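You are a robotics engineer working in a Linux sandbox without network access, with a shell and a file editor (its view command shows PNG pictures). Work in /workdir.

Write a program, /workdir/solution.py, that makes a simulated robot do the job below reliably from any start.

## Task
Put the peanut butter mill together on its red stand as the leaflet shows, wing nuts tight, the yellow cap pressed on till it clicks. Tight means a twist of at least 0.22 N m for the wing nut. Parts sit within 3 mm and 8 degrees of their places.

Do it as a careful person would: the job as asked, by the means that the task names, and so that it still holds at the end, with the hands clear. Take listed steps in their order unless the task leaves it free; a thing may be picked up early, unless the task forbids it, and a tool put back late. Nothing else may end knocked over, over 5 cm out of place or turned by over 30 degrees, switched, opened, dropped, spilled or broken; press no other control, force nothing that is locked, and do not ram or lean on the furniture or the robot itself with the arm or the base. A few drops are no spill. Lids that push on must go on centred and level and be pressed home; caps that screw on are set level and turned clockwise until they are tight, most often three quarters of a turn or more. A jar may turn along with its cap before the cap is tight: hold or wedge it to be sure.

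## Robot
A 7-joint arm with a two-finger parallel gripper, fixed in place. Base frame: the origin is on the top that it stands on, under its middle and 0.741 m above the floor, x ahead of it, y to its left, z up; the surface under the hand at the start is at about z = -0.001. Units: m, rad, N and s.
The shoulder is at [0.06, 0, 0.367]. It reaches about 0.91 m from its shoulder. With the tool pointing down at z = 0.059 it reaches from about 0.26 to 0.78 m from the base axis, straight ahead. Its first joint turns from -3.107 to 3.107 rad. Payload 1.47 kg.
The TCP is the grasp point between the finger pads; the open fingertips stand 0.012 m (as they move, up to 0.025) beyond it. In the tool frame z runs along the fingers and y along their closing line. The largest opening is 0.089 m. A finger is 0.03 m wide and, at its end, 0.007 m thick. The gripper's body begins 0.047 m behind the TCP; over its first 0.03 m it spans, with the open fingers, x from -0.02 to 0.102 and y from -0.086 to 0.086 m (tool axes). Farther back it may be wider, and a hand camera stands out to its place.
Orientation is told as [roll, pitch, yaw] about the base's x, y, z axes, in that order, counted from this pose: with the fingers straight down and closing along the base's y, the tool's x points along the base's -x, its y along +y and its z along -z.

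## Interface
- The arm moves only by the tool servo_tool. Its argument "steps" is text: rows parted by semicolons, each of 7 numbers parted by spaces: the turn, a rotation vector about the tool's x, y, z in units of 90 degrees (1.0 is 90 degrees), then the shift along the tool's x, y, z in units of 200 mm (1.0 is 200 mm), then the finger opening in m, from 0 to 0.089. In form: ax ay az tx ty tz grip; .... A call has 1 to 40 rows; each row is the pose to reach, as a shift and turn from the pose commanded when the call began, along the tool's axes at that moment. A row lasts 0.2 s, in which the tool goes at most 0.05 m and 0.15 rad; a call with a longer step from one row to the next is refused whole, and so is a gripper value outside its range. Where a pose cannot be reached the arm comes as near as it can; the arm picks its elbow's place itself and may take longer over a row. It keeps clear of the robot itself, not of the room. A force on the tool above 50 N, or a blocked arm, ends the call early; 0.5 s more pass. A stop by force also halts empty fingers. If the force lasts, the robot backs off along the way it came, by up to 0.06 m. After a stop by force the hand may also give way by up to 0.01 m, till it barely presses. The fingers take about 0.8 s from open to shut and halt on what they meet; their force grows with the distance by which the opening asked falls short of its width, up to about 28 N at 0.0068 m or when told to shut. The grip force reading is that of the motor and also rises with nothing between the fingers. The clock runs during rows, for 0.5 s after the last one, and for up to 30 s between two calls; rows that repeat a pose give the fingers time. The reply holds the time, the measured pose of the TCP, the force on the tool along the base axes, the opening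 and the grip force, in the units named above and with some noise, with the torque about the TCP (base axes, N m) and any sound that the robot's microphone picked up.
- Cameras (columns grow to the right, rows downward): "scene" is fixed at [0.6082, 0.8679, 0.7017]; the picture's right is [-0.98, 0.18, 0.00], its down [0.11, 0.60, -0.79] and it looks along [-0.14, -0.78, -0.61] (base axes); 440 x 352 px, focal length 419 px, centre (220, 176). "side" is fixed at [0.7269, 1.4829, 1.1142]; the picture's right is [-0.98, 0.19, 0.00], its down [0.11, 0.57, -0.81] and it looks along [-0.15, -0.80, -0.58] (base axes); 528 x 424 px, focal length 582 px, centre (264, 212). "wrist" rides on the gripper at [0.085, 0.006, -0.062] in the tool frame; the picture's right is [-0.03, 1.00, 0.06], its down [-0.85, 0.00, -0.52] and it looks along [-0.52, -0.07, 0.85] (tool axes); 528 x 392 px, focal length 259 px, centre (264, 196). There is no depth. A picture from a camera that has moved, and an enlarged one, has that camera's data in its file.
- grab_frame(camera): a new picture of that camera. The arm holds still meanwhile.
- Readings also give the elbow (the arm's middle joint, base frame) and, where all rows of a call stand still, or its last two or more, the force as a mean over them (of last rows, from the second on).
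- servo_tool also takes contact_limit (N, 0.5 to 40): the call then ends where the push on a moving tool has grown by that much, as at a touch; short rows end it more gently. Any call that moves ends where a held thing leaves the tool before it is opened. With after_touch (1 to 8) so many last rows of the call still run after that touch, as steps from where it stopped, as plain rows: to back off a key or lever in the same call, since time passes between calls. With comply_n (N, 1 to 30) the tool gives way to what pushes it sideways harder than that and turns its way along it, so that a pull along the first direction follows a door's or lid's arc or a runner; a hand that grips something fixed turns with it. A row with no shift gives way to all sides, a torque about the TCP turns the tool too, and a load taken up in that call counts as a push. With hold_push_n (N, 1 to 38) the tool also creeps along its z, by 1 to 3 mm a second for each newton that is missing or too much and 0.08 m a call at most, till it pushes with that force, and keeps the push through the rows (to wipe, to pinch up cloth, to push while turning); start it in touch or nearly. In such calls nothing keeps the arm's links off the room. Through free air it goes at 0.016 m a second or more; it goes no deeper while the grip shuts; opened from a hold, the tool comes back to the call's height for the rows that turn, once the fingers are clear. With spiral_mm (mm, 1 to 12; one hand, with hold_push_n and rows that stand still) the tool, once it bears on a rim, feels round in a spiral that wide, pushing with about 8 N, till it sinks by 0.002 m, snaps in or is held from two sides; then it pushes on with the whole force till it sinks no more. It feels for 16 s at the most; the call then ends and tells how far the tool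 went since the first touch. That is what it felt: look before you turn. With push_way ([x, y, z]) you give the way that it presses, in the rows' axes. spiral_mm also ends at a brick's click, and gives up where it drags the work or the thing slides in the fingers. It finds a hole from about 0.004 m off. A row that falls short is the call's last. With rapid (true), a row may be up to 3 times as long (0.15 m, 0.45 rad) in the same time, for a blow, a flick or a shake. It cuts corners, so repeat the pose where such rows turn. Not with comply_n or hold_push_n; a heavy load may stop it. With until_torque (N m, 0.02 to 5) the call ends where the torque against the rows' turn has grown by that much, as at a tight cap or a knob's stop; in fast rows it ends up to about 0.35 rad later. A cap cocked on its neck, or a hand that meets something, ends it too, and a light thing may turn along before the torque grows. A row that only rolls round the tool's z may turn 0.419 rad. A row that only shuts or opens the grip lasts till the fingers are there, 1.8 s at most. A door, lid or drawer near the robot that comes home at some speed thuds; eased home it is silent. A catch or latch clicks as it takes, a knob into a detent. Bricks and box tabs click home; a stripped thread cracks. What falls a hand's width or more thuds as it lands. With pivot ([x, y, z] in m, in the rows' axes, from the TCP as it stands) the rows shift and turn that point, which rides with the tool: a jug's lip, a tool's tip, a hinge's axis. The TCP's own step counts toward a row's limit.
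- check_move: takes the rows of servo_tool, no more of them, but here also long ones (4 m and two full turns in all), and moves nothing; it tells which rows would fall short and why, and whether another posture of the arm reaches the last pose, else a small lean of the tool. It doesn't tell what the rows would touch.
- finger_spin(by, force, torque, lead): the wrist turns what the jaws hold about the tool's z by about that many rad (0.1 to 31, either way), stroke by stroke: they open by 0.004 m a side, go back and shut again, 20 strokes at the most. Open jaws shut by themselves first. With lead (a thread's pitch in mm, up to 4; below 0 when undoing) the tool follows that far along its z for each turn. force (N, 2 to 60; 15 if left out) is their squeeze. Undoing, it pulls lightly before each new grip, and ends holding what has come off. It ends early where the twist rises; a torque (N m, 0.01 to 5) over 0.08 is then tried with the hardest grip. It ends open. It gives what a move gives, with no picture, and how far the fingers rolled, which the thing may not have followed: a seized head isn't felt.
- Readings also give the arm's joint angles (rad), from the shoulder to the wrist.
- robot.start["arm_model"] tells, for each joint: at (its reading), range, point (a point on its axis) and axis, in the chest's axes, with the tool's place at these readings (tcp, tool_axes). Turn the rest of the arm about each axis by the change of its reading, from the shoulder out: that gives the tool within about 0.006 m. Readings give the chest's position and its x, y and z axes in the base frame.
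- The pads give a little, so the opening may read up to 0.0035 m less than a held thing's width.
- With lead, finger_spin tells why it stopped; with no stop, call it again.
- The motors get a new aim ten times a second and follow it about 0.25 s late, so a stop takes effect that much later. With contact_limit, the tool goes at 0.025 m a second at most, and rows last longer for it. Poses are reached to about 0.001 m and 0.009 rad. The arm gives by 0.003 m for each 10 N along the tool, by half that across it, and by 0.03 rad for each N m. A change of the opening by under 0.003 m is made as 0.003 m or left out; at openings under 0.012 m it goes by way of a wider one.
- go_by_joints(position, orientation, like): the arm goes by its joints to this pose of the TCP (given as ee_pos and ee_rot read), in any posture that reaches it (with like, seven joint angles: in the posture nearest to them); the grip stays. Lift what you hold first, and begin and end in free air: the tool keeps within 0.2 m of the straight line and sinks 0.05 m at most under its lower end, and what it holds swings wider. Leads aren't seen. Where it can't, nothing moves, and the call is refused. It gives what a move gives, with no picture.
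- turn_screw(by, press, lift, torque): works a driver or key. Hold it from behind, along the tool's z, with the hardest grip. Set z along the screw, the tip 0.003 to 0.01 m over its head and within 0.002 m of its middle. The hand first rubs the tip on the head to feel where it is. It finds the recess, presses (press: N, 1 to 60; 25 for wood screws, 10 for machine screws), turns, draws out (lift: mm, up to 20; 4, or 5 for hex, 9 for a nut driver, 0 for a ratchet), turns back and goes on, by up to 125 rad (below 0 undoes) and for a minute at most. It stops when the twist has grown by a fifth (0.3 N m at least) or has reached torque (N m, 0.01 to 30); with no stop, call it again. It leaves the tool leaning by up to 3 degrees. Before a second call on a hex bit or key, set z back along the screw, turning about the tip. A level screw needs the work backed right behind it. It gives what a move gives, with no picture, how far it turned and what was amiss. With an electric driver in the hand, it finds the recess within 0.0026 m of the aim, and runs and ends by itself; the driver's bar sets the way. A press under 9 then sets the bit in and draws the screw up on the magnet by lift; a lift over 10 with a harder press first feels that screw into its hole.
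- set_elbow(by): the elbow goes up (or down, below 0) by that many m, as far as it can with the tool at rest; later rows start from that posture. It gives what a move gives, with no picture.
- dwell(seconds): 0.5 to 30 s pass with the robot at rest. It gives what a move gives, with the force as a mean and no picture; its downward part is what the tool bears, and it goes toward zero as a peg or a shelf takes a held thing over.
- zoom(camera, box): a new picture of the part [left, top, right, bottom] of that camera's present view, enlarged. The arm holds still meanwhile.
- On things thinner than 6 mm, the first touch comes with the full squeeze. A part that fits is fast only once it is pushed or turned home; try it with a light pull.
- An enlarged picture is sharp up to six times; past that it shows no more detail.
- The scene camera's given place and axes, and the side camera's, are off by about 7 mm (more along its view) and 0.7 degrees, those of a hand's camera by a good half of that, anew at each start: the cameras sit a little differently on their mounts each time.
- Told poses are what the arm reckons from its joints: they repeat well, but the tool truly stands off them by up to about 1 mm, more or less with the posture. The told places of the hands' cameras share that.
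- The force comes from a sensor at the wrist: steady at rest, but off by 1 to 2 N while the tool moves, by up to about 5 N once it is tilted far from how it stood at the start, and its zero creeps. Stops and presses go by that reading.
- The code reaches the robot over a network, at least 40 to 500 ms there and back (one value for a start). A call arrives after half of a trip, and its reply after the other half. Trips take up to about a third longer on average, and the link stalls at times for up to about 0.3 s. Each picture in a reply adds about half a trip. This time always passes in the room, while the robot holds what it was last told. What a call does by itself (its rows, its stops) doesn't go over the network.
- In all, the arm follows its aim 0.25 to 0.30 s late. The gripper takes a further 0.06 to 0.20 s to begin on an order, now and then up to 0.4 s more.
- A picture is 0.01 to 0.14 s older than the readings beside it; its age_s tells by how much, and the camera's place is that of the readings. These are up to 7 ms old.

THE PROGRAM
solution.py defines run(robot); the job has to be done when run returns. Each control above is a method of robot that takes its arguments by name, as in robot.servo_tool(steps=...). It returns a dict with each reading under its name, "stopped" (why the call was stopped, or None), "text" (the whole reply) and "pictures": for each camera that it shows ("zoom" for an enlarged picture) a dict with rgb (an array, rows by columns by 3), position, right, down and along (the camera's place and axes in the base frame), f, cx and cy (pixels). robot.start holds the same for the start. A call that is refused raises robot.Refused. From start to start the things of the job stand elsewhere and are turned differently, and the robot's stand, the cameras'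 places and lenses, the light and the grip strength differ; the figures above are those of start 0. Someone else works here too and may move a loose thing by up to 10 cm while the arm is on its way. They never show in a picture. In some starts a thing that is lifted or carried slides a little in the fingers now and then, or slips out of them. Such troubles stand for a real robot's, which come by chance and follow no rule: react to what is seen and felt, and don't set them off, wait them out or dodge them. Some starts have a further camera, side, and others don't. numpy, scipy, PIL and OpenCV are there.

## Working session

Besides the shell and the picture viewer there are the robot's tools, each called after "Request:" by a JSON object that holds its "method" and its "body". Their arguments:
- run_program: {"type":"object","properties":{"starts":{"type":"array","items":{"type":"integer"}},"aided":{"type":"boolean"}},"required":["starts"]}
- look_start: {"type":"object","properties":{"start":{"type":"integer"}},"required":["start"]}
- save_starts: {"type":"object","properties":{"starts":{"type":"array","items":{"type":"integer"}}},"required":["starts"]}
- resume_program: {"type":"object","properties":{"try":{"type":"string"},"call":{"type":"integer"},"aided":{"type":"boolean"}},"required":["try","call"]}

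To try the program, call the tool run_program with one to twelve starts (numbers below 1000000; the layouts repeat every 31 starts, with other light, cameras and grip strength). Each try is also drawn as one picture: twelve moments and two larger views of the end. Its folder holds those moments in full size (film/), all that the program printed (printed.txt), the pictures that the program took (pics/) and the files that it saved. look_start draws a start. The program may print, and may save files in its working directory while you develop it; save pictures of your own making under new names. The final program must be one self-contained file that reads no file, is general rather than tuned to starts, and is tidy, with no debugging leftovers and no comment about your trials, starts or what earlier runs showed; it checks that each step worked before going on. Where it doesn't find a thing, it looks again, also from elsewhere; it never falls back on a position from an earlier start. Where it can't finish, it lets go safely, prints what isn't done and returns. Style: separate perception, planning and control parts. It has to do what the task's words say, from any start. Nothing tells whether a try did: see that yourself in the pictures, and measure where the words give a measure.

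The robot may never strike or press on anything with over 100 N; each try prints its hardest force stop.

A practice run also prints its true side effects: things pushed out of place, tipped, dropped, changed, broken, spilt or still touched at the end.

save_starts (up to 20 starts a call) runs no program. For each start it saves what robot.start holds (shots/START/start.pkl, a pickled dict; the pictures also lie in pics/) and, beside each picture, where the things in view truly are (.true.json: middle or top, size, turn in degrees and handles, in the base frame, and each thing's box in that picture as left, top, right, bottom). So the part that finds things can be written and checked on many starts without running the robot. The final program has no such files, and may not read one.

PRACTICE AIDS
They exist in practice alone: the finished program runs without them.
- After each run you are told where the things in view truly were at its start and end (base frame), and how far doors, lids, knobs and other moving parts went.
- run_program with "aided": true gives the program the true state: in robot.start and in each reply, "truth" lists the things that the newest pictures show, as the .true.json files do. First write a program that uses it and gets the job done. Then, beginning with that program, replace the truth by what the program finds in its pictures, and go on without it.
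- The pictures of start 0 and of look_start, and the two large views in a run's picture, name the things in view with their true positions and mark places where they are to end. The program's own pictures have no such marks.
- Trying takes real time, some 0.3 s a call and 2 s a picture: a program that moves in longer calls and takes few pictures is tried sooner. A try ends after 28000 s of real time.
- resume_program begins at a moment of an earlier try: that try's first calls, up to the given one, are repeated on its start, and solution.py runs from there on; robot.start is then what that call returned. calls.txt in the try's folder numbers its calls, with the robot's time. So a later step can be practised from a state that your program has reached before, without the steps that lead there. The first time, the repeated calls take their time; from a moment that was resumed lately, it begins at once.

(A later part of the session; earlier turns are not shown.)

```bash
cd /workdir && cat src/10_base.py src/20_shapes.py
```

```text
"""Assembles the peanut butter mill on its red stand.

Parts of this file, in order: geometry, the shapes of the things, perception,
planning, control, and the job itself.
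"""
import itertools
from dataclasses import dataclass, field, replace
from functools import lru_cache

import cv2
import numpy as np
from scipy.ndimage import distance_transform_edt
from scipy.optimize import least_squares
from scipy.spatial import cKDTree
from scipy.spatial.transform import Rotation

MM = 0.001
X, Y, Z = np.eye(3)
TOOL_DOWN = np.diag([-1.0, 1.0, -1.0])


# =============================================================================
# Geometry
# =============================================================================

def turn(vector):
    """The rotation matrix of a rotation vector."""
    return cv2.Rodrigues(np.asarray(vector, float))[0]


def turn_vector(matrix):
    return Rotation.from_matrix(matrix).as_rotvec()


def norm(vector):
    return np.linalg.norm(vector, axis=-1)


def unit(vector):
    return vector / np.maximum(norm(vector), 1e-12)[..., None]


def wrap(angle, period=2 * np.pi):
    return (angle + period / 2) % period - period / 2


def heading(vector):
    return np.arctan2(vector[1], vector[0])


def towards(angle):
    """The level unit vector(s) with that heading."""
    return np.stack([np.cos(angle), np.sin(angle), np.zeros_like(angle)], -1)


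def between(a, b):
    """The shortest rotation that takes the unit vector a to b."""
    axis = np.cross(a, b)
    return turn(unit(axis) * np.arctan2(norm(axis), a @ b))


def leaning(yaw, lean=0.0):
    """Tool axes with a level closing line and the camera's side towards yaw.

    The fingers point down, and by the lean towards the camera's side.
    """
    return turn(Z * (yaw + np.pi)) @ turn(Y * lean) @ TOOL_DOWN


def circle(count, period=2 * np.pi):
    return np.arange(count) * period / count


@dataclass(frozen=True, eq=False)
class Pose:
    p: np.ndarray = field(default_factory=lambda: np.zeros(3))
    R: np.ndarray = field(default_factory=lambda: np.eye(3))

    def __matmul__(self, other):
        return Pose(self.p + self.R @ other.p, self.R @ other.R)

    def inverse(self):
        return Pose(-self.R.T @ self.p, self.R.T)

    def apply(self, points):
        return points @ self.R.T + self.p

    def local(self, points):
        return (points - self.p) @ self.R

    def shifted(self, shift):
        return Pose(self.p + shift, self.R)

    def turned(self, vector, about=None):
        about = self.p if about is None else about
        rotation = turn(vector)
        return Pose(about + rotation @ (self.p - about), rotation @ self.R)

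    def blend(self, other, share):
        return Pose(self.p + share * (other.p - self.p),
                    self.R @ turn(share * turn_vector(self.R.T @ other.R)))

    def apart(self, other):
        """Distance and angle to another pose."""
        return norm(other.p - self.p), norm(turn_vector(self.R.T @ other.R))

    @property
    def yaw(self):
        return heading(self.R[:, 0])

    @property
    def tilt(self):
        return np.arccos(np.clip(self.R[2, 2], -1, 1))


@dataclass
class Solid:
    """A convex piece of a shape, or a convex hole in it."""
    normals: np.ndarray
    offsets: np.ndarray
    creases: np.ndarray
    tangents: np.ndarray
    skin: np.ndarray
    hole: bool = False
    lathe: tuple = None

    def depth(self, points):
        return (self.offsets - points @ self.normals.T).min(-1)

    def span(self, starts, rays):
        """Where each ray enters and leaves, as shares of its length."""
        slack = 0.05 * MM if self.hole else -0.05 * MM
        rate = rays @ self.normals.T
        rate[np.abs(rate) < 1e-12] = 1e-12
        share = (self.offsets + slack - starts @ self.normals.T) / rate
        return (np.where(rate < 0, share, -np.inf).max(1),
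                np.where(rate > 0, share, np.inf).min(1))


def spaced(length, step, least=1):
    """Evenly spread shares between 0 and 1, about a step apart on that length."""
    count = max(least, int(round(length / step)))
    return (np.arange(count) + 0.5) / count


def cone(r0, z0, z1, r1=None, at=(0, 0), hole=False, sharp=(True, True), step=1.5):
    """A cylinder or a cut cone about z (mm); sharp tells which of its rims are edges."""
    r1 = r0 if r1 is None else r1
    middle, slope = np.array([*at, 0.0]), (r1 - r0) / (z1 - z0)
    sides = 48 if max(r0, r1) > 20 else 24
    fit = 1.0 if hole else np.cos(np.pi / sides)
    normals = towards(np.arange(sides) * 2 * np.pi / sides) - slope * fit * Z
    offsets = normals @ middle + fit * (r0 - slope * z0)
    creases, tangents, skin = [np.zeros((0, 3))], [np.zeros((0, 3))], []
    for radius, z, is_edge in zip((r0, r1), (z0, z1), sharp):
        if is_edge:
            out = towards(2 * np.pi * spaced(2 * np.pi * radius, step, 24))
            creases.append(middle + radius * out + z * Z)
            tangents.append(np.cross(Z, out))
    outline = np.array([(0, z0), (r0, z0), (r1, z1), (0, z1)], float)
    for a, b in zip(outline, outline[1:]):
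        for radius, z in np.linspace(a, b, int(norm(b - a) / 4) + 2):
            skin.append(middle + z * Z
                        + radius * towards(2 * np.pi * spaced(2 * np.pi * radius, 4)))
    length = norm(normals)
    return Solid(np.vstack([normals / length[:, None], Z, -Z]),
                 np.r_[offsets / length, z1, -z0] * MM, np.vstack(creases) * MM,
                 np.vstack(tangents), np.vstack(skin) * MM, hole,
                 None if hole else (middle * MM, r0 * MM, slope, z0 * MM, z1 * MM, step * MM))


def prism(corners, z0, z1, frame=Pose(), hole=False, sharp=True, step=1.5):
    """A convex polygon (mm, anticlockwise) drawn out along the z of its frame (mm)."""
    corners = np.c_[np.array(corners, float), np.zeros(len(corners))]
    sides = np.roll(corners, -1, 0) - corners
    normals = np.vstack([unit(np.cross(sides, Z)), Z, -Z])
    offsets = np.r_[(normals[:-2] * corners).sum(1), z1, -z0]
    lines = [(c + z * Z, s) for c, s in zip(corners, sides) for z in (z0, z1)]
    lines += [(c + z0 * Z, (z1 - z0) * Z) for c in corners if z1 - z0 > 5]
    creases = [a + spaced(norm(s), step)[:, None] * s for a, s in lines]
    tangents = [np.tile(unit(s), (len(c), 1)) for c, (_, s) in zip(creases, lines)]
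    gap = max(4.0, step)
    skin = creases + [c + z * Z + np.linspace(0, 1, int(norm(s) / gap) + 2)[:, None] * s
                      for c, s in zip(corners, sides)
                      for z in np.linspace(z0, z1, int((z1 - z0) / gap) + 2)]
    low, high = corners.min(0), corners.max(0)
    face = np.array(list(itertools.product(np.arange(low[0], high[0], gap),
                                           np.arange(low[1], high[1], gap), (z0, z1))))
    skin.append(face[(face @ normals[:-2].T < offsets[:-2]).all(1)])
    normals = normals @ frame.R.T
    shown = slice(None if sharp else 0)
    return Solid(normals, (offsets + normals @ frame.p) * MM,
                 frame.apply(np.vstack(creases))[shown] * MM,
                 np.vstack(tangents)[shown] @ frame.R.T, frame.apply(np.vstack(skin)) * MM, hole)


def box(x0, x1, y0, y1, z0, z1, **options):
    return prism([(x0, y0), (x1, y0), (x1, y1), (x0, y1)], z0, z1, **options)


def hexagon(flats, z0, z1, **options):
    """A hexagonal prism with that width across its flats, two of them facing along x."""
    corners = towards((np.arange(6) + 0.5) * np.pi / 3)[:, :2] * flats / np.sqrt(3)
    return prism(corners, z0, z1, **options)


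class Shape:
    """A union of convex solids, less its holes."""

    def __init__(self, *solids):
        self.pieces = [s for s in solids if not s.hole]
        self.holes = [s for s in solids if s.hole]
        creases = np.vstack([s.creases for s in solids])
        real = self.on_surface(creases)
        self.creases = creases[real]
        self.tangents = np.vstack([s.tangents for s in solids])[real]
        skin = np.vstack([s.skin for s in solids])
        skin = skin[self.on_surface(skin)]
        self.low, self.high = skin.min(0), skin.max(0)
        self.skin = skin[np.unique(np.round(skin / (2 * MM)), axis=0, return_index=True)[1]]
        self.middle = (self.low + self.high) / 2
        self.radius = norm(skin - self.middle).max()

    def depth(self, points):
        """How far inside the points lie; below 0 outside."""
        depth = np.max([s.depth(points) for s in self.pieces], 0)
        for hole in self.holes:
            depth = np.minimum(depth, -hole.depth(points))
        return depth

    def on_surface(self, points):
        return np.abs(self.depth(points)) < 0.2 * MM

    def edges(self, eye):
        """Points and tangents of the creases and of the outline as seen from the eye."""
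        points, tangents = [np.zeros((0, 3))], [np.zeros((0, 3))]
        for middle, r0, slope, z0, z1, step in (s.lathe for s in self.pieces if s.lathe):
            away = eye - middle
            cosine = (r0 + slope * (away[2] - z0)) / max(norm(away[:2]), 1e-9)
            if abs(cosine) > 0.97:
                continue
            for side in (-1, 1):
                out = towards(heading(away) + side * np.arccos(cosine))
                line = (slope * out + Z) * (z1 - z0)
                shares = spaced(norm(line), step)[:, None]
                points.append(middle + r0 * out + z0 * Z + shares * line)
                tangents.append(np.tile(unit(line), (len(shares), 1)))
        points, tangents = np.vstack(points), np.vstack(tangents)
        real = self.on_surface(points)
        return np.vstack([self.creases, points[real]]), np.vstack([self.tangents, tangents[real]])

    def hides(self, points, eye):
        """Which of the points this shape hides from the eye."""
        rays = eye - points
        first = 0.3 * MM / norm(rays)
        gaps = [hole.span(points, rays) for hole in self.holes]
        hidden = np.zeros(len(points), bool)
        for piece in self.pieces:
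            enter, leave = piece.span(points, rays)
            enter = np.maximum(enter, first)
            for start, end in gaps * min(len(gaps), 3):
                enter = np.where((start <= enter) & (enter < end), end, enter)
            hidden |= enter < np.minimum(leave, 1.0)
        return hidden


@dataclass(frozen=True, eq=False)
class Body:
    """A shape of some size at some pose."""
    shape: Shape
    pose: Pose
    scale: float = 1.0

    def at(self, pose):
        return replace(self, pose=pose)

    def point(self, *mm):
        return self.pose.apply(np.array(mm) * MM * self.scale)

    @property
    def middle(self):
        return self.pose.apply(self.shape.middle * self.scale)

    @property
    def radius(self):
        return self.shape.radius * self.scale

    @property
    def skin(self):
        return self.pose.apply(self.shape.skin * self.scale)

    def overlaps(self, other):
        if norm(self.middle - other.middle) > self.radius + other.radius:
            return False
        return any((b.shape.depth(b.pose.local(a.skin[::3]) / b.scale) > 2 * MM).sum() > 3
                   for a, b in ((self, other), (other, self))) or norm(self.middle - other.middle) < 8 * MM

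    def edges(self, eye):
        points, tangents = self.shape.edges(self.pose.local(eye) / self.scale)
        return self.pose.apply(points * self.scale), tangents @ self.pose.R.T

    def hides(self, points, eye):
        near = norm(np.cross(self.middle - eye, unit(points - eye))) < self.radius
        hidden = np.zeros(len(points), bool)
        if near.any():
            hidden[near] = self.shape.hides(self.pose.local(points[near]) / self.scale,
                                            self.pose.local(eye) / self.scale)
        return hidden


# =============================================================================
# The shapes of the things (mm, at full size; z up from each one's foot)
# =============================================================================

STUD_X = 72.3
ON_EDGE = Pose(R=turn(X * np.pi / 2))
SIDEWAYS = Pose(R=np.column_stack([Y, Z, X]))


def stand_shape():
    solids = [box(-83, 83, -60.5, 60.5, 0, 10, step=4), cone(32, 10, 59, 25, sharp=(0, 0), step=30),
              cone(57, 59, 96, sharp=(0, 1)), cone(52, 66, 96, hole=True),
              cone(10.4, 65, 66, 11.4, hole=True), cone(10.4, 35, 67, hole=True, sharp=(0, 0)),
              box(-14.5, 14.5, -59, -42, 66, 99, hole=True, sharp=False),
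              prism([(-86, 49), (-53, 60), (-54, 65.5), (-87, 53)], -15, 15, SIDEWAYS, sharp=False)]
    for side in (-1, 1):
        stud = (side * STUD_X, 0)
        solids += [box(*sorted((side * 54, side * 84.3)), -11, 11, 68, 80, step=4),
                   cone(4, 80, 135, at=stud, sharp=(0, 0)), cone(4, 135, 136, 3, at=stud, sharp=(0, 1)),
                   prism([(-86, 50), (-54, 61), (-58, 78.5), (-90.5, 67.5)],
                         *sorted((side * 14.5, side * 18)), SIDEWAYS, step=3)]
        solids += [cone(6, 10, 15, at=(side * 68.3, y), sharp=(0, 0), step=9) for y in (-45.6, 45.6)]
    return Shape(*solids)


def nut_shape():
    wing = np.array([(7.5, 2), (12.3, 3.8), (18.6, 12.6), (18.6, 20.3), (14.3, 21.6), (7.5, 9.6)])
    return Shape(cone(8.5, 0, 10.8, step=1), prism(wing, -2, 2, ON_EDGE, step=1),
                 prism(wing[::-1] * [-1, 1], -2, 2, ON_EDGE, step=1))


def upper_shape():
    solids = [cone(46, 0, 8.9), cone(26, 8.9, 25.4), cone(21.85, 0, 25.4, hole=True)]
    for side in (-1, 1):
        eye = (side * STUD_X, 0)
        solids += [box(*sorted((side * 44, side * 66)), -8.5, 8.5, 0.3, 8.4),
                   cone(11.9, 0, 8.9, at=eye), cone(4.55, -1, 8.9, at=eye, hole=True)]
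    return Shape(*solids)


def bore(radius, top):
    """A round hole with a bevel at its top."""
    return cone(radius, -1, top + 1, hole=True), cone(radius, top - 1, top, radius + 1.05, hole=True)


def hex_bore(top):
    return hexagon(12.7, -1, top, hole=True, step=0.8)


@dataclass(frozen=True, eq=False)
class Kind:
    """A kind of loose thing.

    It looks the same after a turn by period about its axis (0 if round). It may rest
    with any of the tilts (degrees about its x), the usual one first. Its lightness and
    warmth, as colour() gives them, lie within the given bounds.
    """
    name: str
    shape: Shape
    period: float
    tilts: tuple
    count: int = 1
    lightness: tuple = (-9, 9)
    warmth: tuple = (-9, 9)

    def resting(self, place, rotation, scale):
        """This thing with its middle over a place on a level surface."""
        body = Body(self.shape, Pose(R=rotation), scale)
        return body.at(body.pose.shifted(place - np.r_[body.middle[:2], body.skin[:, 2].min()]))


STAND = stand_shape()
LEAFLET = Shape(prism([(-95, 0), (96, 0), (53, 265.5)], -210, 210, SIDEWAYS, step=8))
WALL = Shape(box(-1000, 1000, 110, 130, 0, 1000, step=30))
ROBOT_BASE = Shape(box(-138, 137, -130, 218, 64, 100, step=6), cone(120, -10, 64, step=30),
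                   cone(66, 100, 112, at=(60, 0), step=30), cone(55, 112, 300, at=(60, 0), step=30))

HEX = np.pi / 3
BUSH = Kind("brass bush", Shape(cone(10, 0, 21.7), cone(16, 21.7, 30.7), *bore(6.2, 30.7)),
            0, (0, 74.5, 180), warmth=(0.3, 9))
RING = Kind("white ring", Shape(cone(16, 0, 8), *bore(6.55, 8)), 0, (0, 90),
            lightness=(-0.2, 9), warmth=(-9, 0.35))
SPINDLE = Kind("spindle", Shape(cone(5.9, 0, 36), cone(11.7, 36, 41), hexagon(12, 41, 144.2, step=2.5),
                                cone(4.85, 144.2, 158.8, sharp=(0, 1)), cone(4.85, 158.8, 160.4, 3, sharp=(0, 1))),
               HEX, (93,))
BLOCK = Kind("spindle block", Shape(box(-37.5, 37.5, -37.5, 37.5, 0, 41, step=3)), np.pi / 2, (0,))
PLATE = Kind("toothed plate", Shape(cone(42, 0, 8.7), cone(14, 8.7, 21.2), hex_bore(21.2)), HEX, (0, 180))
WORM = Kind("feed worm", Shape(cone(10.5, 0, 66, sharp=(0, 1)), cone(16.5, 4, 38, sharp=(0, 0), step=40),
                               hex_bore(66)), HEX, (0, 90))
SPACER = Kind("black spacer", Shape(cone(9, 0, 17.9), *bore(4.5, 17.9)), 0, (0, 90), 2,
              lightness=(-9, -0.3), warmth=(-0.05, 9))
UPPER = Kind("upper plate", upper_shape(), np.pi, (0, 180))
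SPRING = Kind("blue spring", Shape(cone(7.85, 0, 15.7, sharp=(0, 1)), cone(4.8, -1, 15.7, hole=True)),
              0, (0, 90), 2, warmth=(-9, -0.1))
NUT = Kind("wing nut", nut_shape(), np.pi, (90, 0), 2, warmth=(-0.1, 0.6))
HOPPER = Kind("hopper", Shape(cone(21.3, 0, 11), cone(26.5, 11, 14.1), cone(21.3, 14, 16, sharp=(0, 0)),
                              cone(21.3, 16, 47, 50, sharp=(0, 0)), cone(50, 47, 59),
                              cone(18.3, -1, 17, hole=True, sharp=(0, 0)), cone(18.3, 16.3, 47.5, 47.5, hole=True),
                              cone(47.5, 47.5, 59, hole=True, sharp=(0, 1))), 0, (0, 58.6, 180))
CRANK = Kind("crank", Shape(cone(12.5, 0, 20), hex_bore(20), box(9, 110, -7.3, 7.3, 0, 7, step=2.5),
                            cone(11, 7, 53, 12.3, at=(103, 0), sharp=(0, 1), step=2.5),
                            cone(12.3, 53, 60, 5, at=(103, 0), sharp=(0, 0), step=9)), 2 * np.pi, (0, 90, -90))
CAP = Kind("yellow cap", Shape(cone(11.45, 0, 13), cone(11.45, 13, 16, 8.5, sharp=(0, 1)),
                               cone(5, 0, 12.5, hole=True)),
           0, (0, 90, 180), lightness=(-0.2, 9), warmth=(0.3, 9))
KINDS = (UPPER, HOPPER, PLATE, BLOCK, SPINDLE, CRANK, WORM, BUSH, RING, NUT, CAP, SPACER, SPRING)
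```

```bash
cd /workdir && cat src/30_view.py
```

```text
# =============================================================================
# Perception: pictures, and fitting shapes to their edges
# =============================================================================

class View:
    """A picture with the pose of its camera, and the hand as it stood then."""

    def __init__(self, picture, correction=Pose(), hand=None):
        axes = np.column_stack([picture[k] for k in ("right", "down", "along")])
        self.told = Pose(np.array(picture["position"], float), turn(turn_vector(axes)))
        self.pose = self.told @ correction
        self.rgb = np.ascontiguousarray(picture["rgb"])
        self.f = float(picture["f"])
        self.centre = np.array([picture["cx"], picture["cy"]]) - 0.5
        self.size = np.array(self.rgb.shape[1::-1])
        self.hand = hand
        self._smooth, self._grain = {}, {}

    def project(self, points):
        local = self.pose.local(points)
        return local[..., :2] / np.maximum(local[..., 2:], 1e-4) * self.f + self.centre

    def rays(self, pixels):
        flat = (np.asarray(pixels, float) - self.centre) / self.f
        return np.concatenate([flat, np.ones_like(flat[..., :1])], -1) @ self.pose.R.T

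    def on_level(self, pixels, z):
        rays = self.rays(pixels)
        return self.pose.p + rays * (z - self.pose.p[2]) / np.minimum(rays[..., 2:], -1e-3)

    def shows(self, pixels, margin=2):
        return ((pixels >= margin) & (pixels <= self.size - 1 - margin)).all(-1)

    def open_pixels(self, bodies=()):
        """A mask of the pixels that the hand and these bodies leave free."""
        mask = np.ones(self.size[::-1], np.uint8)
        for body in (self.hand, *bodies):
            for piece in body.shape.pieces:
                points = body.pose.apply(piece.skin * body.scale)
                points = points[self.pose.local(points)[:, 2] > 0.015]
                if len(points):
                    hull = cv2.convexHull(self.project(points).astype(np.int32))
                    cv2.fillConvexPoly(mask, hull, 0)
                    cv2.polylines(mask, [hull], True, 0, int(5 * MM / self.pixel_size(points.mean(0))) + 2)
        return mask

    def pixel_size(self, point):
        return max(self.pose.local(point)[2], 0.02) / self.f

    def smooth(self, sigma):
        """The blurred picture, with its dark tones spread out."""
        if sigma not in self._smooth:
            tones = np.log(self.rgb.astype(np.float32) + 40)
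            self._smooth[sigma] = cv2.GaussianBlur(tones, (0, 0), sigma)
        return self._smooth[sigma]

    def grain(self, sigma):
        """Per pixel the doubled angle of its edge, as a vector up to 1 long for a clear edge."""
        if sigma not in self._grain:
            gx, gy = (cv2.Sobel(self.smooth(sigma), cv2.CV_32F, *d, scale=0.125)
                      for d in ((1, 0), (0, 1)))
            xx, yy, xy = (gx * gx).sum(2), (gy * gy).sum(2), (gx * gy).sum(2)
            floor = 5 * float(np.median((xx + yy)[::3, ::3])) + 1e-6
            self._grain[sigma] = np.dstack([xx - yy, 2 * xy]) / (xx + yy + floor)[..., None], floor
        return self._grain[sigma]


def sample(image, pixels):
    """The image's values at these pixels."""
    flat = pixels.reshape(-1, 2).astype(np.float32)
    grid = np.resize(flat, (len(flat) // 1024 + 1, 1024, 2))
    values = cv2.remap(image, grid, None, cv2.INTER_LINEAR, borderMode=cv2.BORDER_REPLICATE)
    return values.reshape(-1, *image.shape[2:])[:len(flat)].reshape(pixels.shape[:-1] + image.shape[2:])


@dataclass
class Outline:
    """The edge points of a body that a view shows; share is what others leave of them."""
    points: np.ndarray
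    pixels: np.ndarray
    normals: np.ndarray
    weights: np.ndarray
    share: float

    def doubled(self):
        nx, ny = self.normals.T
        return np.c_[nx * nx - ny * ny, 2 * nx * ny]


def outline(body, view, others=()):
    eye = view.pose.p
    points, tangents = body.edges(eye)
    weights = norm(np.cross(tangents, unit(points - eye)))
    own = ~body.hides(points, eye) & (weights > 0.15)
    points, tangents, weights = points[own], tangents[own], weights[own]
    pixels = view.project(points)
    seen = view.shows(pixels)
    for other in (*others, view.hand):
        if other is not None and seen.any():
            seen[seen] = ~other.hides(points[seen], eye)
    along = unit(view.project(points + tangents * 0.1 * MM) - pixels)[seen]
    return Outline(points[seen], pixels[seen], along[:, ::-1] * [1, -1], weights[seen],
                   weights[seen].sum() / max(weights.sum(), 1e-9))


def support(body, views, others=(), sigma=1.0):
    """How well the pictures' edges bear out the body (up to 1), and how much of it is in view."""
    total = weight = share = 0.0
    for view in views:
        line = outline(body, view, others)
        share += line.share / len(views)
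        if len(line.points):
            steps = np.array([-1.0, 0.0, 1.0])[:, None, None] * line.normals
            agreement = (sample(view.grain(sigma)[0], line.pixels + steps) * line.doubled()).sum(-1)
            total += agreement.max(0) @ line.weights
            weight += line.weights.sum()
    return total / (weight + 3), share


def colour(body, views, others=()):
    """The body's lightness against its surroundings, and its warmth (red over blue)."""
    found = []
    for view in views:
        points = body.skin
        seen = view.shows(view.project(points))
        for other in (body, view.hand, *others):
            seen &= ~other.hides(points, view.pose.p)
        if seen.sum() > 5:
            around = body.middle + 2 * body.radius * towards(circle(24))
            own, ground = (np.median(sample(view.smooth(0.5), view.project(p)), 0)
                           for p in (0.85 * points[seen] + 0.15 * body.middle, around))
            found.append((own[:2].mean() - ground[:2].mean(), own[0] - own[2]))
    return np.mean(found, 0) if found else np.zeros(2)


def edge_offsets(view, line, reach):
    """For each outline point: how far off (pixels) the nearest clear edge is, and how clear."""
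    sigma = 0.8 if reach < 5 else 1.5
    steps = np.arange(-np.ceil(reach) - 1.5, np.ceil(reach) + 1.75, 0.5)
    across = line.pixels[:, None] + steps[None, :, None] * line.normals[:, None]
    along = (line.normals[:, ::-1] * [1, -1])[:, None]
    tones = sum(sample(view.smooth(sigma), across + k * along) for k in (-1.5, 0, 1.5)) / 3
    slope = norm(tones[:, 2:] - tones[:, :-2])
    before, here, after = slope[:, :-2], slope[:, 1:-1], slope[:, 2:]
    clear = here ** 2 / (here ** 2 + view.grain(sigma)[1])
    merit = np.where((here >= before) & (here >= after),
                     clear * here ** 0.3 * np.exp(-(steps[2:-2] / reach) ** 2), 0)
    pick = np.arange(len(merit)), merit.argmax(1)
    bend = np.maximum(2 * here[pick] - before[pick] - after[pick], 1e-9)
    offsets = steps[2:-2][pick[1]] + np.clip(0.25 * (after[pick] - before[pick]) / bend, -0.5, 0.5)
    return offsets, np.where(merit[pick] > 0, clear[pick], 0)


FREEDOMS = ("x", "y", "z", "roll", "pitch", "yaw", "scale")


def refine(body, views, others=(), reach=2 * MM, axes=np.eye(3), **spreads):
    """Fits a body to the edges near its outline.

    The keywords name what may change (FREEDOMS, along and about the given axes) and
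    by how much it is expected to.
    """
    free = [FREEDOMS.index(name) for name in spreads]
    prior = 1 / np.array(list(spreads.values())) ** 2
    moved = np.zeros(len(free))
    for narrowing in (1, 1, 0.6, 0.4, 0.2, 0, 0):
        matrix, vector, middle = np.diag(prior), -prior * moved, body.middle
        for view in views:
            line = outline(body, view, others)
            if len(line.points) < 5:
                continue
            pixels = np.clip(narrowing * reach / view.pixel_size(middle), 1.5, 25)
            offsets, clear = edge_offsets(view, line, pixels)
            local = view.pose.local(line.points)
            inward = -(line.normals * local[:, :2]).sum(1) / local[:, 2]
            pull = np.c_[line.normals, inward] @ view.pose.R.T * (view.f / local[:, 2:])
            lever = line.points - middle
            rates = np.c_[pull @ axes, np.cross(lever, pull) @ axes, (lever * pull).sum(1)][:, free]
            weights = 0.3 * line.weights * clear / (1 + (offsets / (0.4 * pixels)) ** 2)
            matrix = matrix + rates.T @ (weights[:, None] * rates)
            vector = vector + rates.T @ (weights * offsets)
        step = np.zeros(7)
        step[free] = np.linalg.solve(matrix, vector)
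        moved += step[free]
        pose = body.pose.turned(axes @ step[3:6], middle)
        pose = pose.shifted(axes @ step[:3] + step[6] * (pose.p - middle))
        body = Body(body.shape, pose, body.scale * (1 + step[6]))
    return body


def scan(bodies, views, reach, grain, others=(), plane=(X, Y), keep=1):
    """Slides each body over a plane and gives the best-fitting (score, body) pairs.

    The grain is the coarseness of the search, as a length.
    """
    steps = np.arange(-reach, reach + grain / 4, grain / 2)
    shifts = (steps[:, None, None] * plane[0] + steps[None, :, None] * plane[1]).reshape(-1, 3)
    shifts = shifts[norm(shifts) <= reach]
    middle, layers = bodies[0].middle, []
    for view in views:
        wanted = 0.6 * grain / view.pixel_size(middle)
        sigma = min((1.0, 1.5, 2.2, 3.3, 5.0), key=lambda s: abs(np.log(s / wanted)))
        stride = max(1, int(sigma))
        half = int(1.3 * reach / view.pixel_size(middle) / stride) + 2
        padded = np.pad(view.grain(sigma)[0][::stride, ::stride], ((half,) * 2, (half,) * 2, (0, 0)))
        layers.append((view, stride, half, padded))
    found = []
    for body in bodies:
        total, weight = np.zeros(len(shifts)), 3.0
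        for view, stride, half, padded in layers:
            line = outline(body, view, others)
            if len(line.points) < 5:
                continue
            cells = np.round(line.pixels / stride).astype(int)
            cells = np.minimum(cells, (view.size - 1) // stride)
            (u0, v0), (u1, v1) = cells.min(0), cells.max(0) + 1
            pattern = np.zeros((v1 - v0, u1 - u0, 2), np.float32)
            np.add.at(pattern, (cells[:, 1] - v0, cells[:, 0] - u0),
                      line.doubled() * line.weights[:, None])
            scores = cv2.matchTemplate(padded[v0:v1 + 2 * half, u0:u1 + 2 * half], pattern,
                                       cv2.TM_CCORR)
            anchor = line.points.mean(0)
            total += sample(scores, (view.project(anchor + shifts) - view.project(anchor)) / stride + half)
            weight += line.weights.sum()
        best = total.argmax()
        found.append((total[best] / weight, body.at(body.pose.shifted(shifts[best]))))
    return sorted(found, key=lambda pair: -pair[0])[:keep]
```

```bash
cd /workdir && cat src/35_survey.py
```

```text
# =============================================================================
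# Perception: the survey of the table
# =============================================================================

class Chart:
    """A square grid on a level plane."""

    def __init__(self, middle, half, cell):
        self.corner, self.cell, self.count = middle - half * (X + Y), cell, int(2 * half / cell)

    def points(self, cells):
        return self.corner + np.asarray(cells, float) @ [X, Y] * self.cell

    def cells(self, points):
        return (points - self.corner)[..., :2] / self.cell

    def draw(self, view, image):
        """An image of that view as it falls on the plane."""
        lens = np.array([[view.f, 0, view.centre[0]], [0, view.f, view.centre[1]], Z])
        plane = np.column_stack([X * self.cell, Y * self.cell, self.corner - view.pose.p])
        return cv2.warpPerspective(image, lens @ view.pose.R.T @ plane, (self.count,) * 2,
                                   flags=cv2.INTER_LINEAR | cv2.WARP_INVERSE_MAP)

    def peaks(self, image, apart, least):
        """The places of the image's peaks, highest first."""
        image = image.astype(np.float32)
        while image.max() > least:
            cell = cv2.minMaxLoc(image)[3]
            yield self.points(cell)
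            cv2.circle(image, cell, int(apart / self.cell), least - 1, -1)


def find_stand(views, near):
    """The stand, from the reddest places that the views show, or None."""
    chart = Chart(near * [1, 1, 0] + 0.07 * Z, 0.6, 5 * MM)
    red = seen = 0
    for view in views:
        mask = chart.draw(view, view.open_pixels())
        red, seen = red + mask * (chart.draw(view, view.smooth(2.2)) @ [1, -1, 0]), seen + mask
    red = cv2.blur(red / np.maximum(seen, 1), (19, 19))
    for place in itertools.islice(chart.peaks(red, 0.08, 0.1), 4):
        guesses = [Body(STAND, Pose(place - 0.075 * Z, turn(Z * yaw)), 0.96) for yaw in circle(30)]
        fits = [refine(body, views, reach=8 * MM, x=0.02, y=0.02, z=0.003, yaw=0.2, scale=0.03)
                for _, body in scan(guesses, views, 0.05, 6 * MM, keep=4)]
        score, stand = max(((support(fit, views)[0], fit) for fit in fits), key=lambda pair: pair[0])
        if score > 0.35:
            return stand
    return None


def grain_matches(views, chart):
    """Pairs of views, with the pixels at which both show the same spots of the table's grain."""
    grid = np.array(list(itertools.product(range(20, chart.count - 20, 32), repeat=2)), np.float32)
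    maps = []
    for view in views:
        tones = chart.draw(view, view.smooth(0.5).mean(2))
        detail = tones - cv2.GaussianBlur(tones, (0, 0), 4)
        detail /= np.sqrt(cv2.GaussianBlur(detail ** 2, (0, 0), 4)) + 1e-3
        free = sample(cv2.erode(chart.draw(view, view.open_pixels()), np.ones((35, 35))), grid) > 0
        maps.append((view, np.clip(128 + 40 * detail, 0, 255).astype(np.uint8), free))
    for (a, map_a, free_a), (b, map_b, free_b) in itertools.combinations(maps, 2):
        cells = grid[free_a & free_b]
        if len(cells) < 10:
            continue
        moved, found, error = cv2.calcOpticalFlowPyrLK(map_a, map_b, cells, None, winSize=(31, 31), maxLevel=2)
        good = (found.ravel() > 0) & (error.ravel() < 22)
        if good.sum() >= 5:
            yield a, a.project(chart.points(cells[good])), b, b.project(chart.points(moved[good]))


def calibrate(views, middle, table_z=None):
    """The camera's offset from its told pose, and the table's height, at which the views agree."""
    def adopt(numbers):
        correction = Pose(numbers[:3], turn(numbers[3:6]))
        for view in views:
            view.pose = view.told @ correction
        return correction, numbers[6] if table_z is None else table_z

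    def misfit(numbers):
        z = adopt(numbers)[1]
        gaps = [(a.on_level(in_a, z) - b.on_level(in_b, z))[:, :2].ravel() for a, in_a, b, in_b in matches]
        return np.concatenate([*gaps, 0.03 * numbers]) / MM

    numbers = np.zeros(7)
    for cell, tolerance in ((4 * MM, 2.0), (2.5 * MM, 0.6), (1.5 * MM, 0.3), (1.5 * MM, 0.3)):
        matches = list(grain_matches(views, Chart(np.r_[middle[:2], adopt(numbers)[1]], 0.45, cell)))
        numbers = least_squares(misfit, numbers, loss="cauchy", f_scale=tolerance, x_scale=MM).x
    return adopt(numbers)


def find_leaflet(views, stand):
    """The leaflet, which stands behind the stand and faces it, or None."""
    best = 0.4, None
    for x, y in itertools.product((0, -0.12, 0.12, -0.24, 0.24), (0.34, 0.46)):
        place = stand.pose.apply(x * X + y * Y)
        guesses = [Body(LEAFLET, Pose(place, turn(Z * (stand.pose.yaw + yaw))), scale)
                   for yaw in np.arange(-0.2, 0.21, 0.05) for scale in (0.94, 1.0, 1.06)]
        for _, guess in scan(guesses, views, 0.09, 12 * MM, keep=3):
            fit = refine(guess, views, reach=0.02, x=0.05, y=0.05, yaw=0.2, scale=0.1)
            best = max(best, (support(fit, views)[0], fit), key=lambda pair: pair[0])
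        if best[0] > 0.75:
            break
    return best[1]


def middle_value(layers):
    """The median of the layers where they are not NaN, and 0 where all are."""
    layers = np.sort(layers, 0)
    count = np.isfinite(layers).sum(0, keepdims=True)
    pair = [np.take_along_axis(layers, np.maximum(count - k, 0) // 2, 0)[0] for k in (0, 1)]
    return np.nan_to_num(sum(pair) / 2)


def find_table_edge(views, stand, fixed):
    """The corners of the wooden top round the stand."""
    chart = Chart(stand.pose.p, 0.8, 5 * MM)
    warmth = middle_value([np.where(chart.draw(view, view.open_pixels(fixed)),
                                    chart.draw(view, view.smooth(1.5)) @ [1, 0, -1], np.nan) for view in views])
    near = slice(chart.count // 2 - 40, chart.count // 2 + 40)
    wood = np.uint8(warmth > 0.65 * np.percentile(warmth[near, near], 60))
    labels = cv2.connectedComponents(cv2.morphologyEx(wood, cv2.MORPH_OPEN, np.ones((13, 13))))[1]
    top = labels == np.bincount(labels[near, near].ravel())[1:].argmax() + 1
    return chart.points(cv2.boxPoints(cv2.minAreaRect(cv2.findNonZero(np.uint8(top)))))


class TableMap:
    """The table's colours, scaled so that bare wood varies by about 1, where no known body covers it."""

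    def __init__(self, views, chart, corners, known):
        top = np.zeros((chart.count,) * 2, np.uint8)
        cv2.fillConvexPoly(top, np.int32(chart.cells(corners)), 1)
        layers = [np.full((*top.shape, 3), np.nan, np.float32)]
        for view in views:
            mask = cv2.erode(top & chart.draw(view, view.open_pixels(known)), None) > 0
            if mask.sum() > 500:
                tones = chart.draw(view, view.smooth(0.5))
                layers.append(np.where(mask[..., None], tones - np.median(tones[mask], 0), np.nan))
        self.chart, self.seen = chart, np.isfinite(layers).any(0)[..., 0]
        colours = middle_value(layers)[tuple(distance_transform_edt(~self.seen, return_indices=True)[1])]
        wood = (colours - cv2.blur(colours, (21, 21)))[self.seen][::3]
        for _ in range(6):
            spread = wood.T @ wood / (len(wood) + 1) + 0.01 ** 2 * np.eye(3) + 0.04 ** 2
            whiten = np.linalg.cholesky(np.linalg.inv(spread))
            wood = wood[norm(wood @ whiten) < 3]
        self.colours = np.uint8(np.clip(128 + 4 * colours @ whiten, 0, 255))

    def spots(self, radius):
        """Places where a patch of about that radius stands out, the clearest first."""
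        cells = radius / self.chart.cell
        around = cv2.medianBlur(self.colours, int(2 * cells) * 2 + 1)
        contrast = np.minimum(norm(np.float32(self.colours) - around) / 4, 6) * self.seen
        return self.chart.peaks(cv2.GaussianBlur(contrast, (0, 0), 0.3 * cells), 1.1 * radius, 1.6)


def clearest(views, place, others, count=4):
    """The views that show a place from nearest, one for each camera position."""
    ring = place + 0.01 * Z + 0.015 * towards(circle(6))
    chosen = []
    for view in sorted(views, key=lambda v: (round(norm(v.pose.p - place), 2), norm(v.project(place) - v.size / 2))):
        if len(chosen) < count and all(norm(view.pose.p - v.pose.p) > 0.02 for v in chosen):
            seen = view.shows(view.project(ring), 10)
            for body in (view.hand, *others):
                seen = seen & ~body.hides(ring, view.pose.p) if seen.any() else seen
            if seen.sum() >= 4:
                chosen.append(view)
    return chosen


def likeness(kind, body, views, others):
    """How much the pictures look like that kind of thing in the body's place (up to 1)."""
    score, share = support(body, views, others)
    seen = colour(body, views, others)
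    off = np.abs(seen - np.clip(seen, *np.transpose([kind.lightness, kind.warmth]))).sum()
    return score * min(1.0, share / 0.35) - min(0.4, 2 * off)


def best_fit(kind, guesses, views, others, reach, grain):
    """The likeness and the body of the best guess, once slid over the table and refined."""
    fits = [refine(guess, views, others, 1.5 * grain, x=0.01, y=0.01, yaw=0.3)
            for _, guess in scan(guesses, views, reach, grain, others, keep=2)]
    return max(((likeness(kind, fit, views, others), fit) for fit in fits), key=lambda pair: pair[0])


SEEN, SURE = 0.5, 0.72


@dataclass(eq=False)
class Part:
    """A loose thing; its body is None while its place is not known."""
    kind: Kind
    body: Body = None
    fitted: bool = False


class Scene:
    """What is known of the table and of the things on it."""

    def __init__(self, stand, leaflet, views):
        self.stand, self.scale, self.table_z = stand, stand.scale, stand.pose.p[2]
        self.fixed = [stand, leaflet, Body(ROBOT_BASE, Pose())]
        self.wall = Body(WALL, leaflet.pose)
        self.corners = find_table_edge(views, stand, self.fixed)
        self.parts = [Part(kind) for kind in KINDS for _ in range(kind.count)]

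    def bodies(self, *but):
        return self.fixed + [part.body for part in self.parts if part.body and part not in but]

    def of_kind(self, kind):
        return [part for part in self.parts if part.kind is kind]

    def missing(self, *kinds):
        return [part for part in self.parts if part.kind in kinds and not part.body]

    def match(self, kind, tilt, place, views, reach):
        radius = kind.shape.radius
        grain = np.clip(0.08 * radius, 1.5 * MM, 5 * MM)
        period = kind.period if tilt % 180 == 0 else 2 * np.pi
        count = 3 if period == HEX else max(1, int(np.ceil(period * radius / grain / 2.5)))
        guesses = [kind.resting(place, turn(Z * yaw) @ turn(X * np.radians(tilt)), self.scale)
                   for yaw in circle(count, period)]
        return best_fit(kind, guesses, views, self.bodies(), reach, grain)

    def identify(self, coarse, fine, middle, half, fallen):
        """Looks for the missing parts in a square of the table; if fallen, on any of their faces."""
        chart = Chart(np.r_[middle[:2], self.table_z], half, 2 * MM)
        for kinds, radius, reach, tries in (((UPPER, HOPPER, PLATE, BLOCK), 0.045, 0.04, 6),
                                            ((CRANK, SPINDLE), 0.022, 0.075, 12),
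                                            ((WORM, BUSH, RING, NUT, CAP, SPACER, SPRING), 0.013, 0.018, 14)):
            self.spot_spindle(fine)
            parts, finds = self.missing(*kinds), []
            if not parts:
                continue
            spots = TableMap(coarse, chart, self.corners, self.bodies()).spots(radius)
            for place in itertools.islice(spots, tries + 2 * len(parts)):
                views = clearest(fine, place, self.bodies())
                if not views or not self.missing(*kinds) or self.is_taken(place):
                    continue
                here = [(*self.match(kind, tilt, place, views, reach), kind) for kind in kinds
                        if self.missing(kind) for tilt in kind.tilts[:None if fallen else 1]]
                self.assign(here, SURE)
                finds += here
            self.assign(finds, SEEN)

    def is_taken(self, place):
        return any(norm((part.body.skin - place)[:, :2]).min() < 6 * MM for part in self.parts
                   if part.body and not part.fitted)

    def assign(self, finds, least):
        for score, body, kind in sorted(finds, key=lambda find: -find[0]):
            if score > least and self.missing(kind) and not any(body.overlaps(b) for b in self.bodies()):
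                self.missing(kind)[0].body = body

    def spot_spindle(self, views):
        """Looks for the missing spindle in its block."""
        block = self.of_kind(BLOCK)[0].body
        for part in self.missing(SPINDLE) if block else ():
            views = clearest(views, block.point(0, 0, 90), self.fixed)
            guesses = [Body(SPINDLE.shape, Pose(block.point(0, 0, 5), turn(Z * yaw)), self.scale)
                       for yaw in circle(4, HEX)]
            if views:
                score, body = best_fit(SPINDLE, guesses, views, self.bodies(), 3 * MM, 1.5 * MM)
                part.body = body if score > 0.4 else None

    def refit(self, part, view):
        """Corrects a loose part's place from a close picture; forgets it if it is not there."""
        yaws = circle(8, HEX) - HEX / 2 if part.kind.period == HEX and part.body.pose.tilt < 0.1 else [0]
        guesses = [part.body.at(part.body.pose.turned(Z * yaw)) for yaw in yaws]
        score, body = best_fit(part.kind, guesses, [view], self.bodies(part), 7 * MM, 1 * MM)
        part.body = body if score > 0.4 else None
        return part.body is not None

    def review(self, view):
        """Forgets the loose parts that the view shows to be gone; tells whether there were any."""
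        gone = []
        for part in self.parts:
            if part.body and not part.fitted and view.pixel_size(part.body.middle) < 1.4 * MM:
                others = self.bodies(part)
                if support(part.body, [view], others)[1] > 0.7:
                    fit = refine(part.body, [view], others, 3 * MM, x=2 * MM, y=2 * MM, yaw=0.1)
                    gone += [part] * int(support(fit, [view], others)[0] < 0.3)
        for part in gone:
            part.body = None
        return bool(gone)
```

```bash
cd /workdir && cat src/50_plan.py src/60_control.py src/62_eye.py
```

```text
# =============================================================================
# Planning: the arm's reach, the hand's room, routes and grasps
# =============================================================================

class ArmModel:
    """Forward and inverse kinematics from the model that the robot tells."""

    def __init__(self, start):
        model = start["arm_model"]
        chest = Pose(np.array(start["chest position"]),
                     turn(turn_vector(np.array(start["chest axes"]).T)))
        self.home = np.array(model["at"])
        self.low, self.high = np.array(model["range"]).T + [[0.06], [-0.06]]
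        self.low[3] = 0.52
        self.low[6] += 0.12
        self.high[6] -= 0.12
        self.points = chest.apply(np.array(model["point"]))
        self.axes = unit(np.array(model["axis"]) @ chest.R.T)
        self.tool = chest @ Pose(np.array(model["tcp"]),
                                 turn(turn_vector(np.array(model["tool_axes"]).T)))
        self.shoulder = self.points[0]

    def forward(self, joints):
        """The tool's pose, and a point on each joint's axis and that axis."""
        link, points, axes = Pose(), [], []
        for point, axis, angle in zip(self.points, self.axes, joints - self.home):
            points.append(link.apply(point))
            axes.append(link.R @ axis)
            rotation = turn(axis * angle)
            link = link @ Pose(point - rotation @ point, rotation)
        return link @ self.tool, np.array(points), np.array(axes)

    def bearing(self, point):
        return heading(point - self.shoulder)

    def span(self, point):
        return norm((point - self.shoulder)[..., :2])

    def solve(self, pose, seed=None):
        """Joint angles for the pose, with the elbow up and little twist in the arm, or None."""
        wrist = pose.p - 0.25 * pose.R[:, 2]
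        if norm(wrist - self.shoulder) > 0.725:
            return None
        bearing = self.bearing(wrist)
        joints = np.array([bearing, 0.2, 0, 1.8, 0, 0.9, wrap(bearing - heading(pose.R[:, 1]) - np.pi / 2)]
                          if seed is None else seed, float)
        twist = np.array([0, 0, 1.0, 0, 0.6, 0, 0])
        for round_ in range(40):
            tool, points, axes = self.forward(joints)
            error = np.r_[pose.p - tool.p, 0.3 * cv2.Rodrigues(pose.R @ tool.R.T)[0].ravel()]
            if round_ > 8 * (seed is None) and np.abs(error).max() < 1e-4:
                break
            rates = np.vstack([np.cross(axes, tool.p - points).T, 0.3 * axes.T])
            ease = -0.7 * twist * joints * (round_ < 8)
            step = ease + rates.T @ np.linalg.solve(rates @ rates.T + 1e-5 * np.eye(6), error - rates @ ease)
            joints += step / max(1.0, np.abs(step).max() / 0.4)
        else:
            return None
        if seed is None:
            joints[6] = wrap(joints[6])
        return joints if ((joints > self.low) & (joints < self.high)).all() else None


PAD_HALF = 16 * MM
FULL_OPENING = 89 * MM


def fingertip(opening):
    """How far the fingertips stand beyond the TCP."""
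    return np.interp(opening / MM, (0, 10, 20, 30, 40, 55, 70, 89),
                     (24.4, 25.2, 25.4, 25.1, 24.2, 22.1, 18.7, 12.1)) * MM


@lru_cache(maxsize=None)
def finger_boxes(opening_mm):
    """The fingers and their links as boxes in the tool frame (mm)."""
    y, tip = opening_mm / 2, fingertip(opening_mm * MM) / MM
    one = [(-16, 16, y, y + 7.5, tip - 41, tip), (-9, 9, y + 7, y + 15, tip - 45, tip - 8),
           (-14.5, 14.5, min(y + 4, 22), y + 19, -50, tip - 40), (-7, 7, y + 17, y + 35, -70, tip - 46),
           (-7, 7, y + 30, min(y + 52, 87), -95, tip - 58)]
    return np.array(one + [(x0, x1, -y1, -y0, z0, z1) for x0, x1, y0, y1, z0, z1 in one])


@lru_cache(maxsize=None)
def finger_shape(opening_mm):
    return Shape(*(box(*b, step=20) for b in finger_boxes(opening_mm)), box(-26, 26, -53, 53, -90, -47, step=20))


class Room:
    """Tells how much room the hand, the arm and a held thing have among some bodies."""

    def __init__(self, bodies, table_z, camera):
        self.points = np.vstack([b.skin for b in bodies])
        self.tree = cKDTree(self.points)
        self.table_z = table_z
        x, y, z = camera.apply(-16 * MM * Z) / MM
        self.bulk = np.array([(-26, 26, -53, 53, -85, -47), (-37, 37, -53, 53, -150, -85),
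                              (-58, -33, -18, 18, -121, -82), (30, x, y - 12, y + 12, -130, z - 5),
                              (x - 19, x + 19, y - 17, y + 17, z - 19, z + 19), (-44, 44, -58, 58, -300, -150)])

    def for_hand(self, tool, opening, sweep=0.0, enough=0.03):
        """The least gap round the hand, if it also backs off by sweep; the bulk counts as bigger."""
        fingers = finger_boxes(round(opening / MM))
        boxes = np.vstack([fingers, self.bulk]) * MM
        boxes[:, 4] -= sweep
        spare = np.r_[np.zeros(len(fingers)), np.full(len(self.bulk), 3 * MM)]
        middles, halves = (boxes[:, ::2] + boxes[:, 1::2]) / 2, (boxes[:, 1::2] - boxes[:, ::2]) / 2
        centres = tool.apply(middles)
        over_table = centres[:, 2] - halves @ np.abs(tool.R[2]) - self.table_z
        if over_table.min() < 0:
            return over_table.min()
        gap = min(enough, (over_table - spare)[len(fingers):].min())
        nearest = self.tree.query(centres, distance_upper_bound=0.25)[0] - norm(halves) - spare
        for k in np.argsort(nearest):
            if nearest[k] > gap or gap < 0:
                break
            near = self.tree.query_ball_point(centres[k], norm(halves[k]) + gap + spare[k] + 1e-6)
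            out = np.abs(tool.local(self.points[near]) - middles[k]) - halves[k]
            gap = min(gap, (norm(np.maximum(out, 0)) + np.minimum(out.max(1), 0)).min() - spare[k])
        return gap

    def for_points(self, points, enough=0.03):
        return min(enough, self.tree.query(points, distance_upper_bound=enough)[0].min())

    def for_arm(self, joint_points, enough=0.03):
        thickness = 0.075
        return self.for_points(np.linspace(joint_points[3], joint_points[5], 8), enough + thickness) - thickness


def plan_route(model, room, start, goal, opening, load=None):
    """Postures that lead from start to goal in straight joint moves through free air, or None.

    The load is a held body, placed in the tool frame.
    """
    def gap(joints):
        tool, points, _ = model.forward(joints)
        gaps = [room.for_hand(tool, opening), room.for_arm(points),
                tool.apply(fingertip(opening) * Z)[2] - room.table_z]
        if load is not None:
            skin = tool.apply(load.skin[::5])
            gaps += [room.for_points(skin), skin[:, 2].min() - room.table_z]
        return min(gaps)

    def detours(joints):
        tool = model.forward(joints)[0]
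        inner = model.shoulder + 0.42 * towards(model.bearing(tool.p))
        places = (tool.p + 0.1 * Z, np.r_[(tool.p + inner)[:2] / 2, 0.3], np.r_[inner[:2], 0.47])
        options = (model.solve(Pose(place, tool.R), joints) for place in places)
        return [option for option in options if option is not None]

    @lru_cache(maxsize=None)
    def is_free(a, b):
        count = int(np.abs(nodes[b] - nodes[a]) @ [0.6, 0.6, 0.4, 0.5, 0.25, 0.3, 0.15] / 0.035) + 2
        for share in spaced(count, 1):
            need = min(0.025, 0.7 * gaps[a] + 0.004 * share * count, 0.7 * gaps[b] + 0.004 * (1 - share) * count)
            if gap(nodes[a] + share * (nodes[b] - nodes[a])) < need:
                return False
        return True

    nodes = [start, goal]
    gaps = [gap(node) for node in nodes]
    if is_free(0, 1):
        return [goal]
    nodes += [node for node in detours(start) + detours(goal) if gap(node) > 0.025]
    gaps += [0.03] * len(nodes)
    ways = [(0, *via, 1) for n in (1, 2, 3, 4) for via in itertools.permutations(range(2, len(nodes)), n)]
    ways.sort(key=lambda way: sum(0.3 + norm(nodes[a] - nodes[b]) for a, b in zip(way, way[1:])))
    for way in ways:
        if all(is_free(*sorted(leg)) for leg in zip(way, way[1:])):
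            return [nodes[k] for k in way[1:]]
    return None


# =============================================================================
# Control
# =============================================================================

class Setback(Exception):
    """A step did not work out; it may be tried again."""


class Arm:
    """Moves the arm and keeps track of its readings and of the pose last commanded."""

    def __init__(self, robot):
        self.robot = robot
        self.model = ArmModel(robot.start)
        self.opening = min(robot.start["grip_width"], FULL_OPENING)
        self.read(robot.start)
        self.aim = self.tool

    def read(self, reply):
        self.tool = Pose(np.array(reply["ee_pos"]),
                         Rotation.from_euler("xyz", reply["ee_rot"]).as_matrix() @ TOOL_DOWN)
        self.joints = np.array(reply["joint angles"])
        self.force = np.array(reply.get("mean force", reply["ft_force"]))
        self.torque = np.array(reply["moment"])
        self.width = reply["grip_width"]
        self.told = reply["text"]
        self.stopped = reply["stopped"] or ("out of reach" if "out of reach" in self.told else None)

    def rows(self, poses, openings=None):
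        rows = []
        for pose, opening in zip(poses, openings or itertools.repeat(self.opening)):
            step = self.aim.inverse() @ pose
            numbers = (*turn_vector(step.R) / (np.pi / 2), *step.p / 0.2, min(opening, 0.0888))
            rows.append(" ".join(f"{n:.6f}" for n in numbers))
        return "; ".join(rows)

    def follow(self, poses, openings=None, **options):
        """One servo call through these poses; tells whether it ran to its end."""
        begin, end = self.aim, poses[-1]
        self.read(self.robot.servo_tool(steps=self.rows(poses, openings), **options))
        way = end.p - begin.p
        if "hold_push_n" in options or "comply_n" in options:
            self.aim = self.tool
        elif not self.stopped:
            self.aim = end
        elif "on the row's line" in self.stopped and begin.apart(end)[1] < 0.02:
            self.aim = begin.blend(end, (self.tool.p - begin.p) @ way / max(way @ way, 1e-12))
        else:
            self.aim = self.tool
        return not self.stopped

    def line(self, pose, step=0.03, swing=0.12):
        distance, angle = self.aim.apart(pose)
        count = int(np.clip(np.ceil(max(distance / step, angle / swing)), 1, 38))
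        return [self.aim.blend(pose, (k + 1) / count) for k in range(count)]

    def move(self, pose, step=0.03, rest=0, **options):
        return self.follow(self.line(pose, step) + [pose] * rest, **options)

    def feel(self, pose, limit):
        """Moves slowly towards the pose; tells whether it got there without a touch."""
        return self.move(pose, 4 * MM, contact_limit=limit)

    def can_move(self, *poses):
        return "would fall short" not in self.robot.check_move(steps=self.rows(poses))["text"]

    def grip(self, opening):
        self.opening = float(np.clip(opening, 0, FULL_OPENING))
        self.follow([self.aim] * 2)

    def swing_to(self, pose, joints):
        """Goes to a pose by the joints, in the given posture."""
        angles = Rotation.from_matrix(pose.R @ TOOL_DOWN).as_euler("xyz")
        try:
            self.read(self.robot.go_by_joints(position=pose.p.tolist(), orientation=angles.tolist(),
                                              like=joints.tolist()))
        except self.robot.Refused:
            return False
        arrived = not self.stopped and self.tool.apart(pose)[0] < 5 * MM
        self.aim = pose if arrived else self.tool
        return arrived

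    def travel(self, pose, room, load=None):
        """Goes to a pose through free air; tells whether it got there."""
        goal = self.model.solve(pose)
        route = goal is not None and plan_route(self.model, room, self.joints, goal, self.width, load)
        if not route:
            return False
        poses = [self.model.forward(joints)[0] for joints in route[:-1]] + [pose]
        return all(self.swing_to(*leg) for leg in zip(poses, route))


class Eye:
    """The wrist camera."""

    def __init__(self, robot, arm):
        self.robot, self.arm = robot, arm
        self.lens = View(robot.start["pictures"]["wrist"])
        self.told_mount = arm.tool.inverse() @ self.lens.told
        self.correction = Pose()

    @property
    def mount(self):
        return self.told_mount @ self.correction

    def enlarge(self, corner, size):
        box = [int(round(n)) for n in (*corner, *(corner + size))]
        return self.robot.zoom(camera="wrist", box=box)["pictures"]["zoom"]

    def view(self, picture):
        view = View(picture, self.correction)
        view.hand = Body(finger_shape(round(self.arm.width / MM)), view.told @ self.told_mount.inverse())
        return view

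    def wide(self):
        return self.view(self.robot.grab_frame(camera="wrist")["pictures"]["wrist"])

    def quarters(self):
        size = 0.55 * self.lens.size
        return [self.view(self.enlarge((self.lens.size - size) * corner, size))
                for corner in itertools.product((0, 1), repeat=2)]

    def close_up(self, points, margin):
        """An enlarged picture that holds these points, with a margin (a length) round them."""
        local = (self.arm.tool @ self.mount).local(np.atleast_2d(points))
        scale = self.lens.f / np.maximum(local[:, 2:], 0.02)
        low, high = ((local[:, :2] - margin) * scale).min(0), ((local[:, :2] + margin) * scale).max(0)
        size = self.lens.size * np.clip(((high - low) / self.lens.size).max(), 1 / 6, 1)
        corner = np.clip(self.lens.centre + (low + high - size) / 2, 0, self.lens.size - size)
        return self.view(self.enlarge(corner, size))
```

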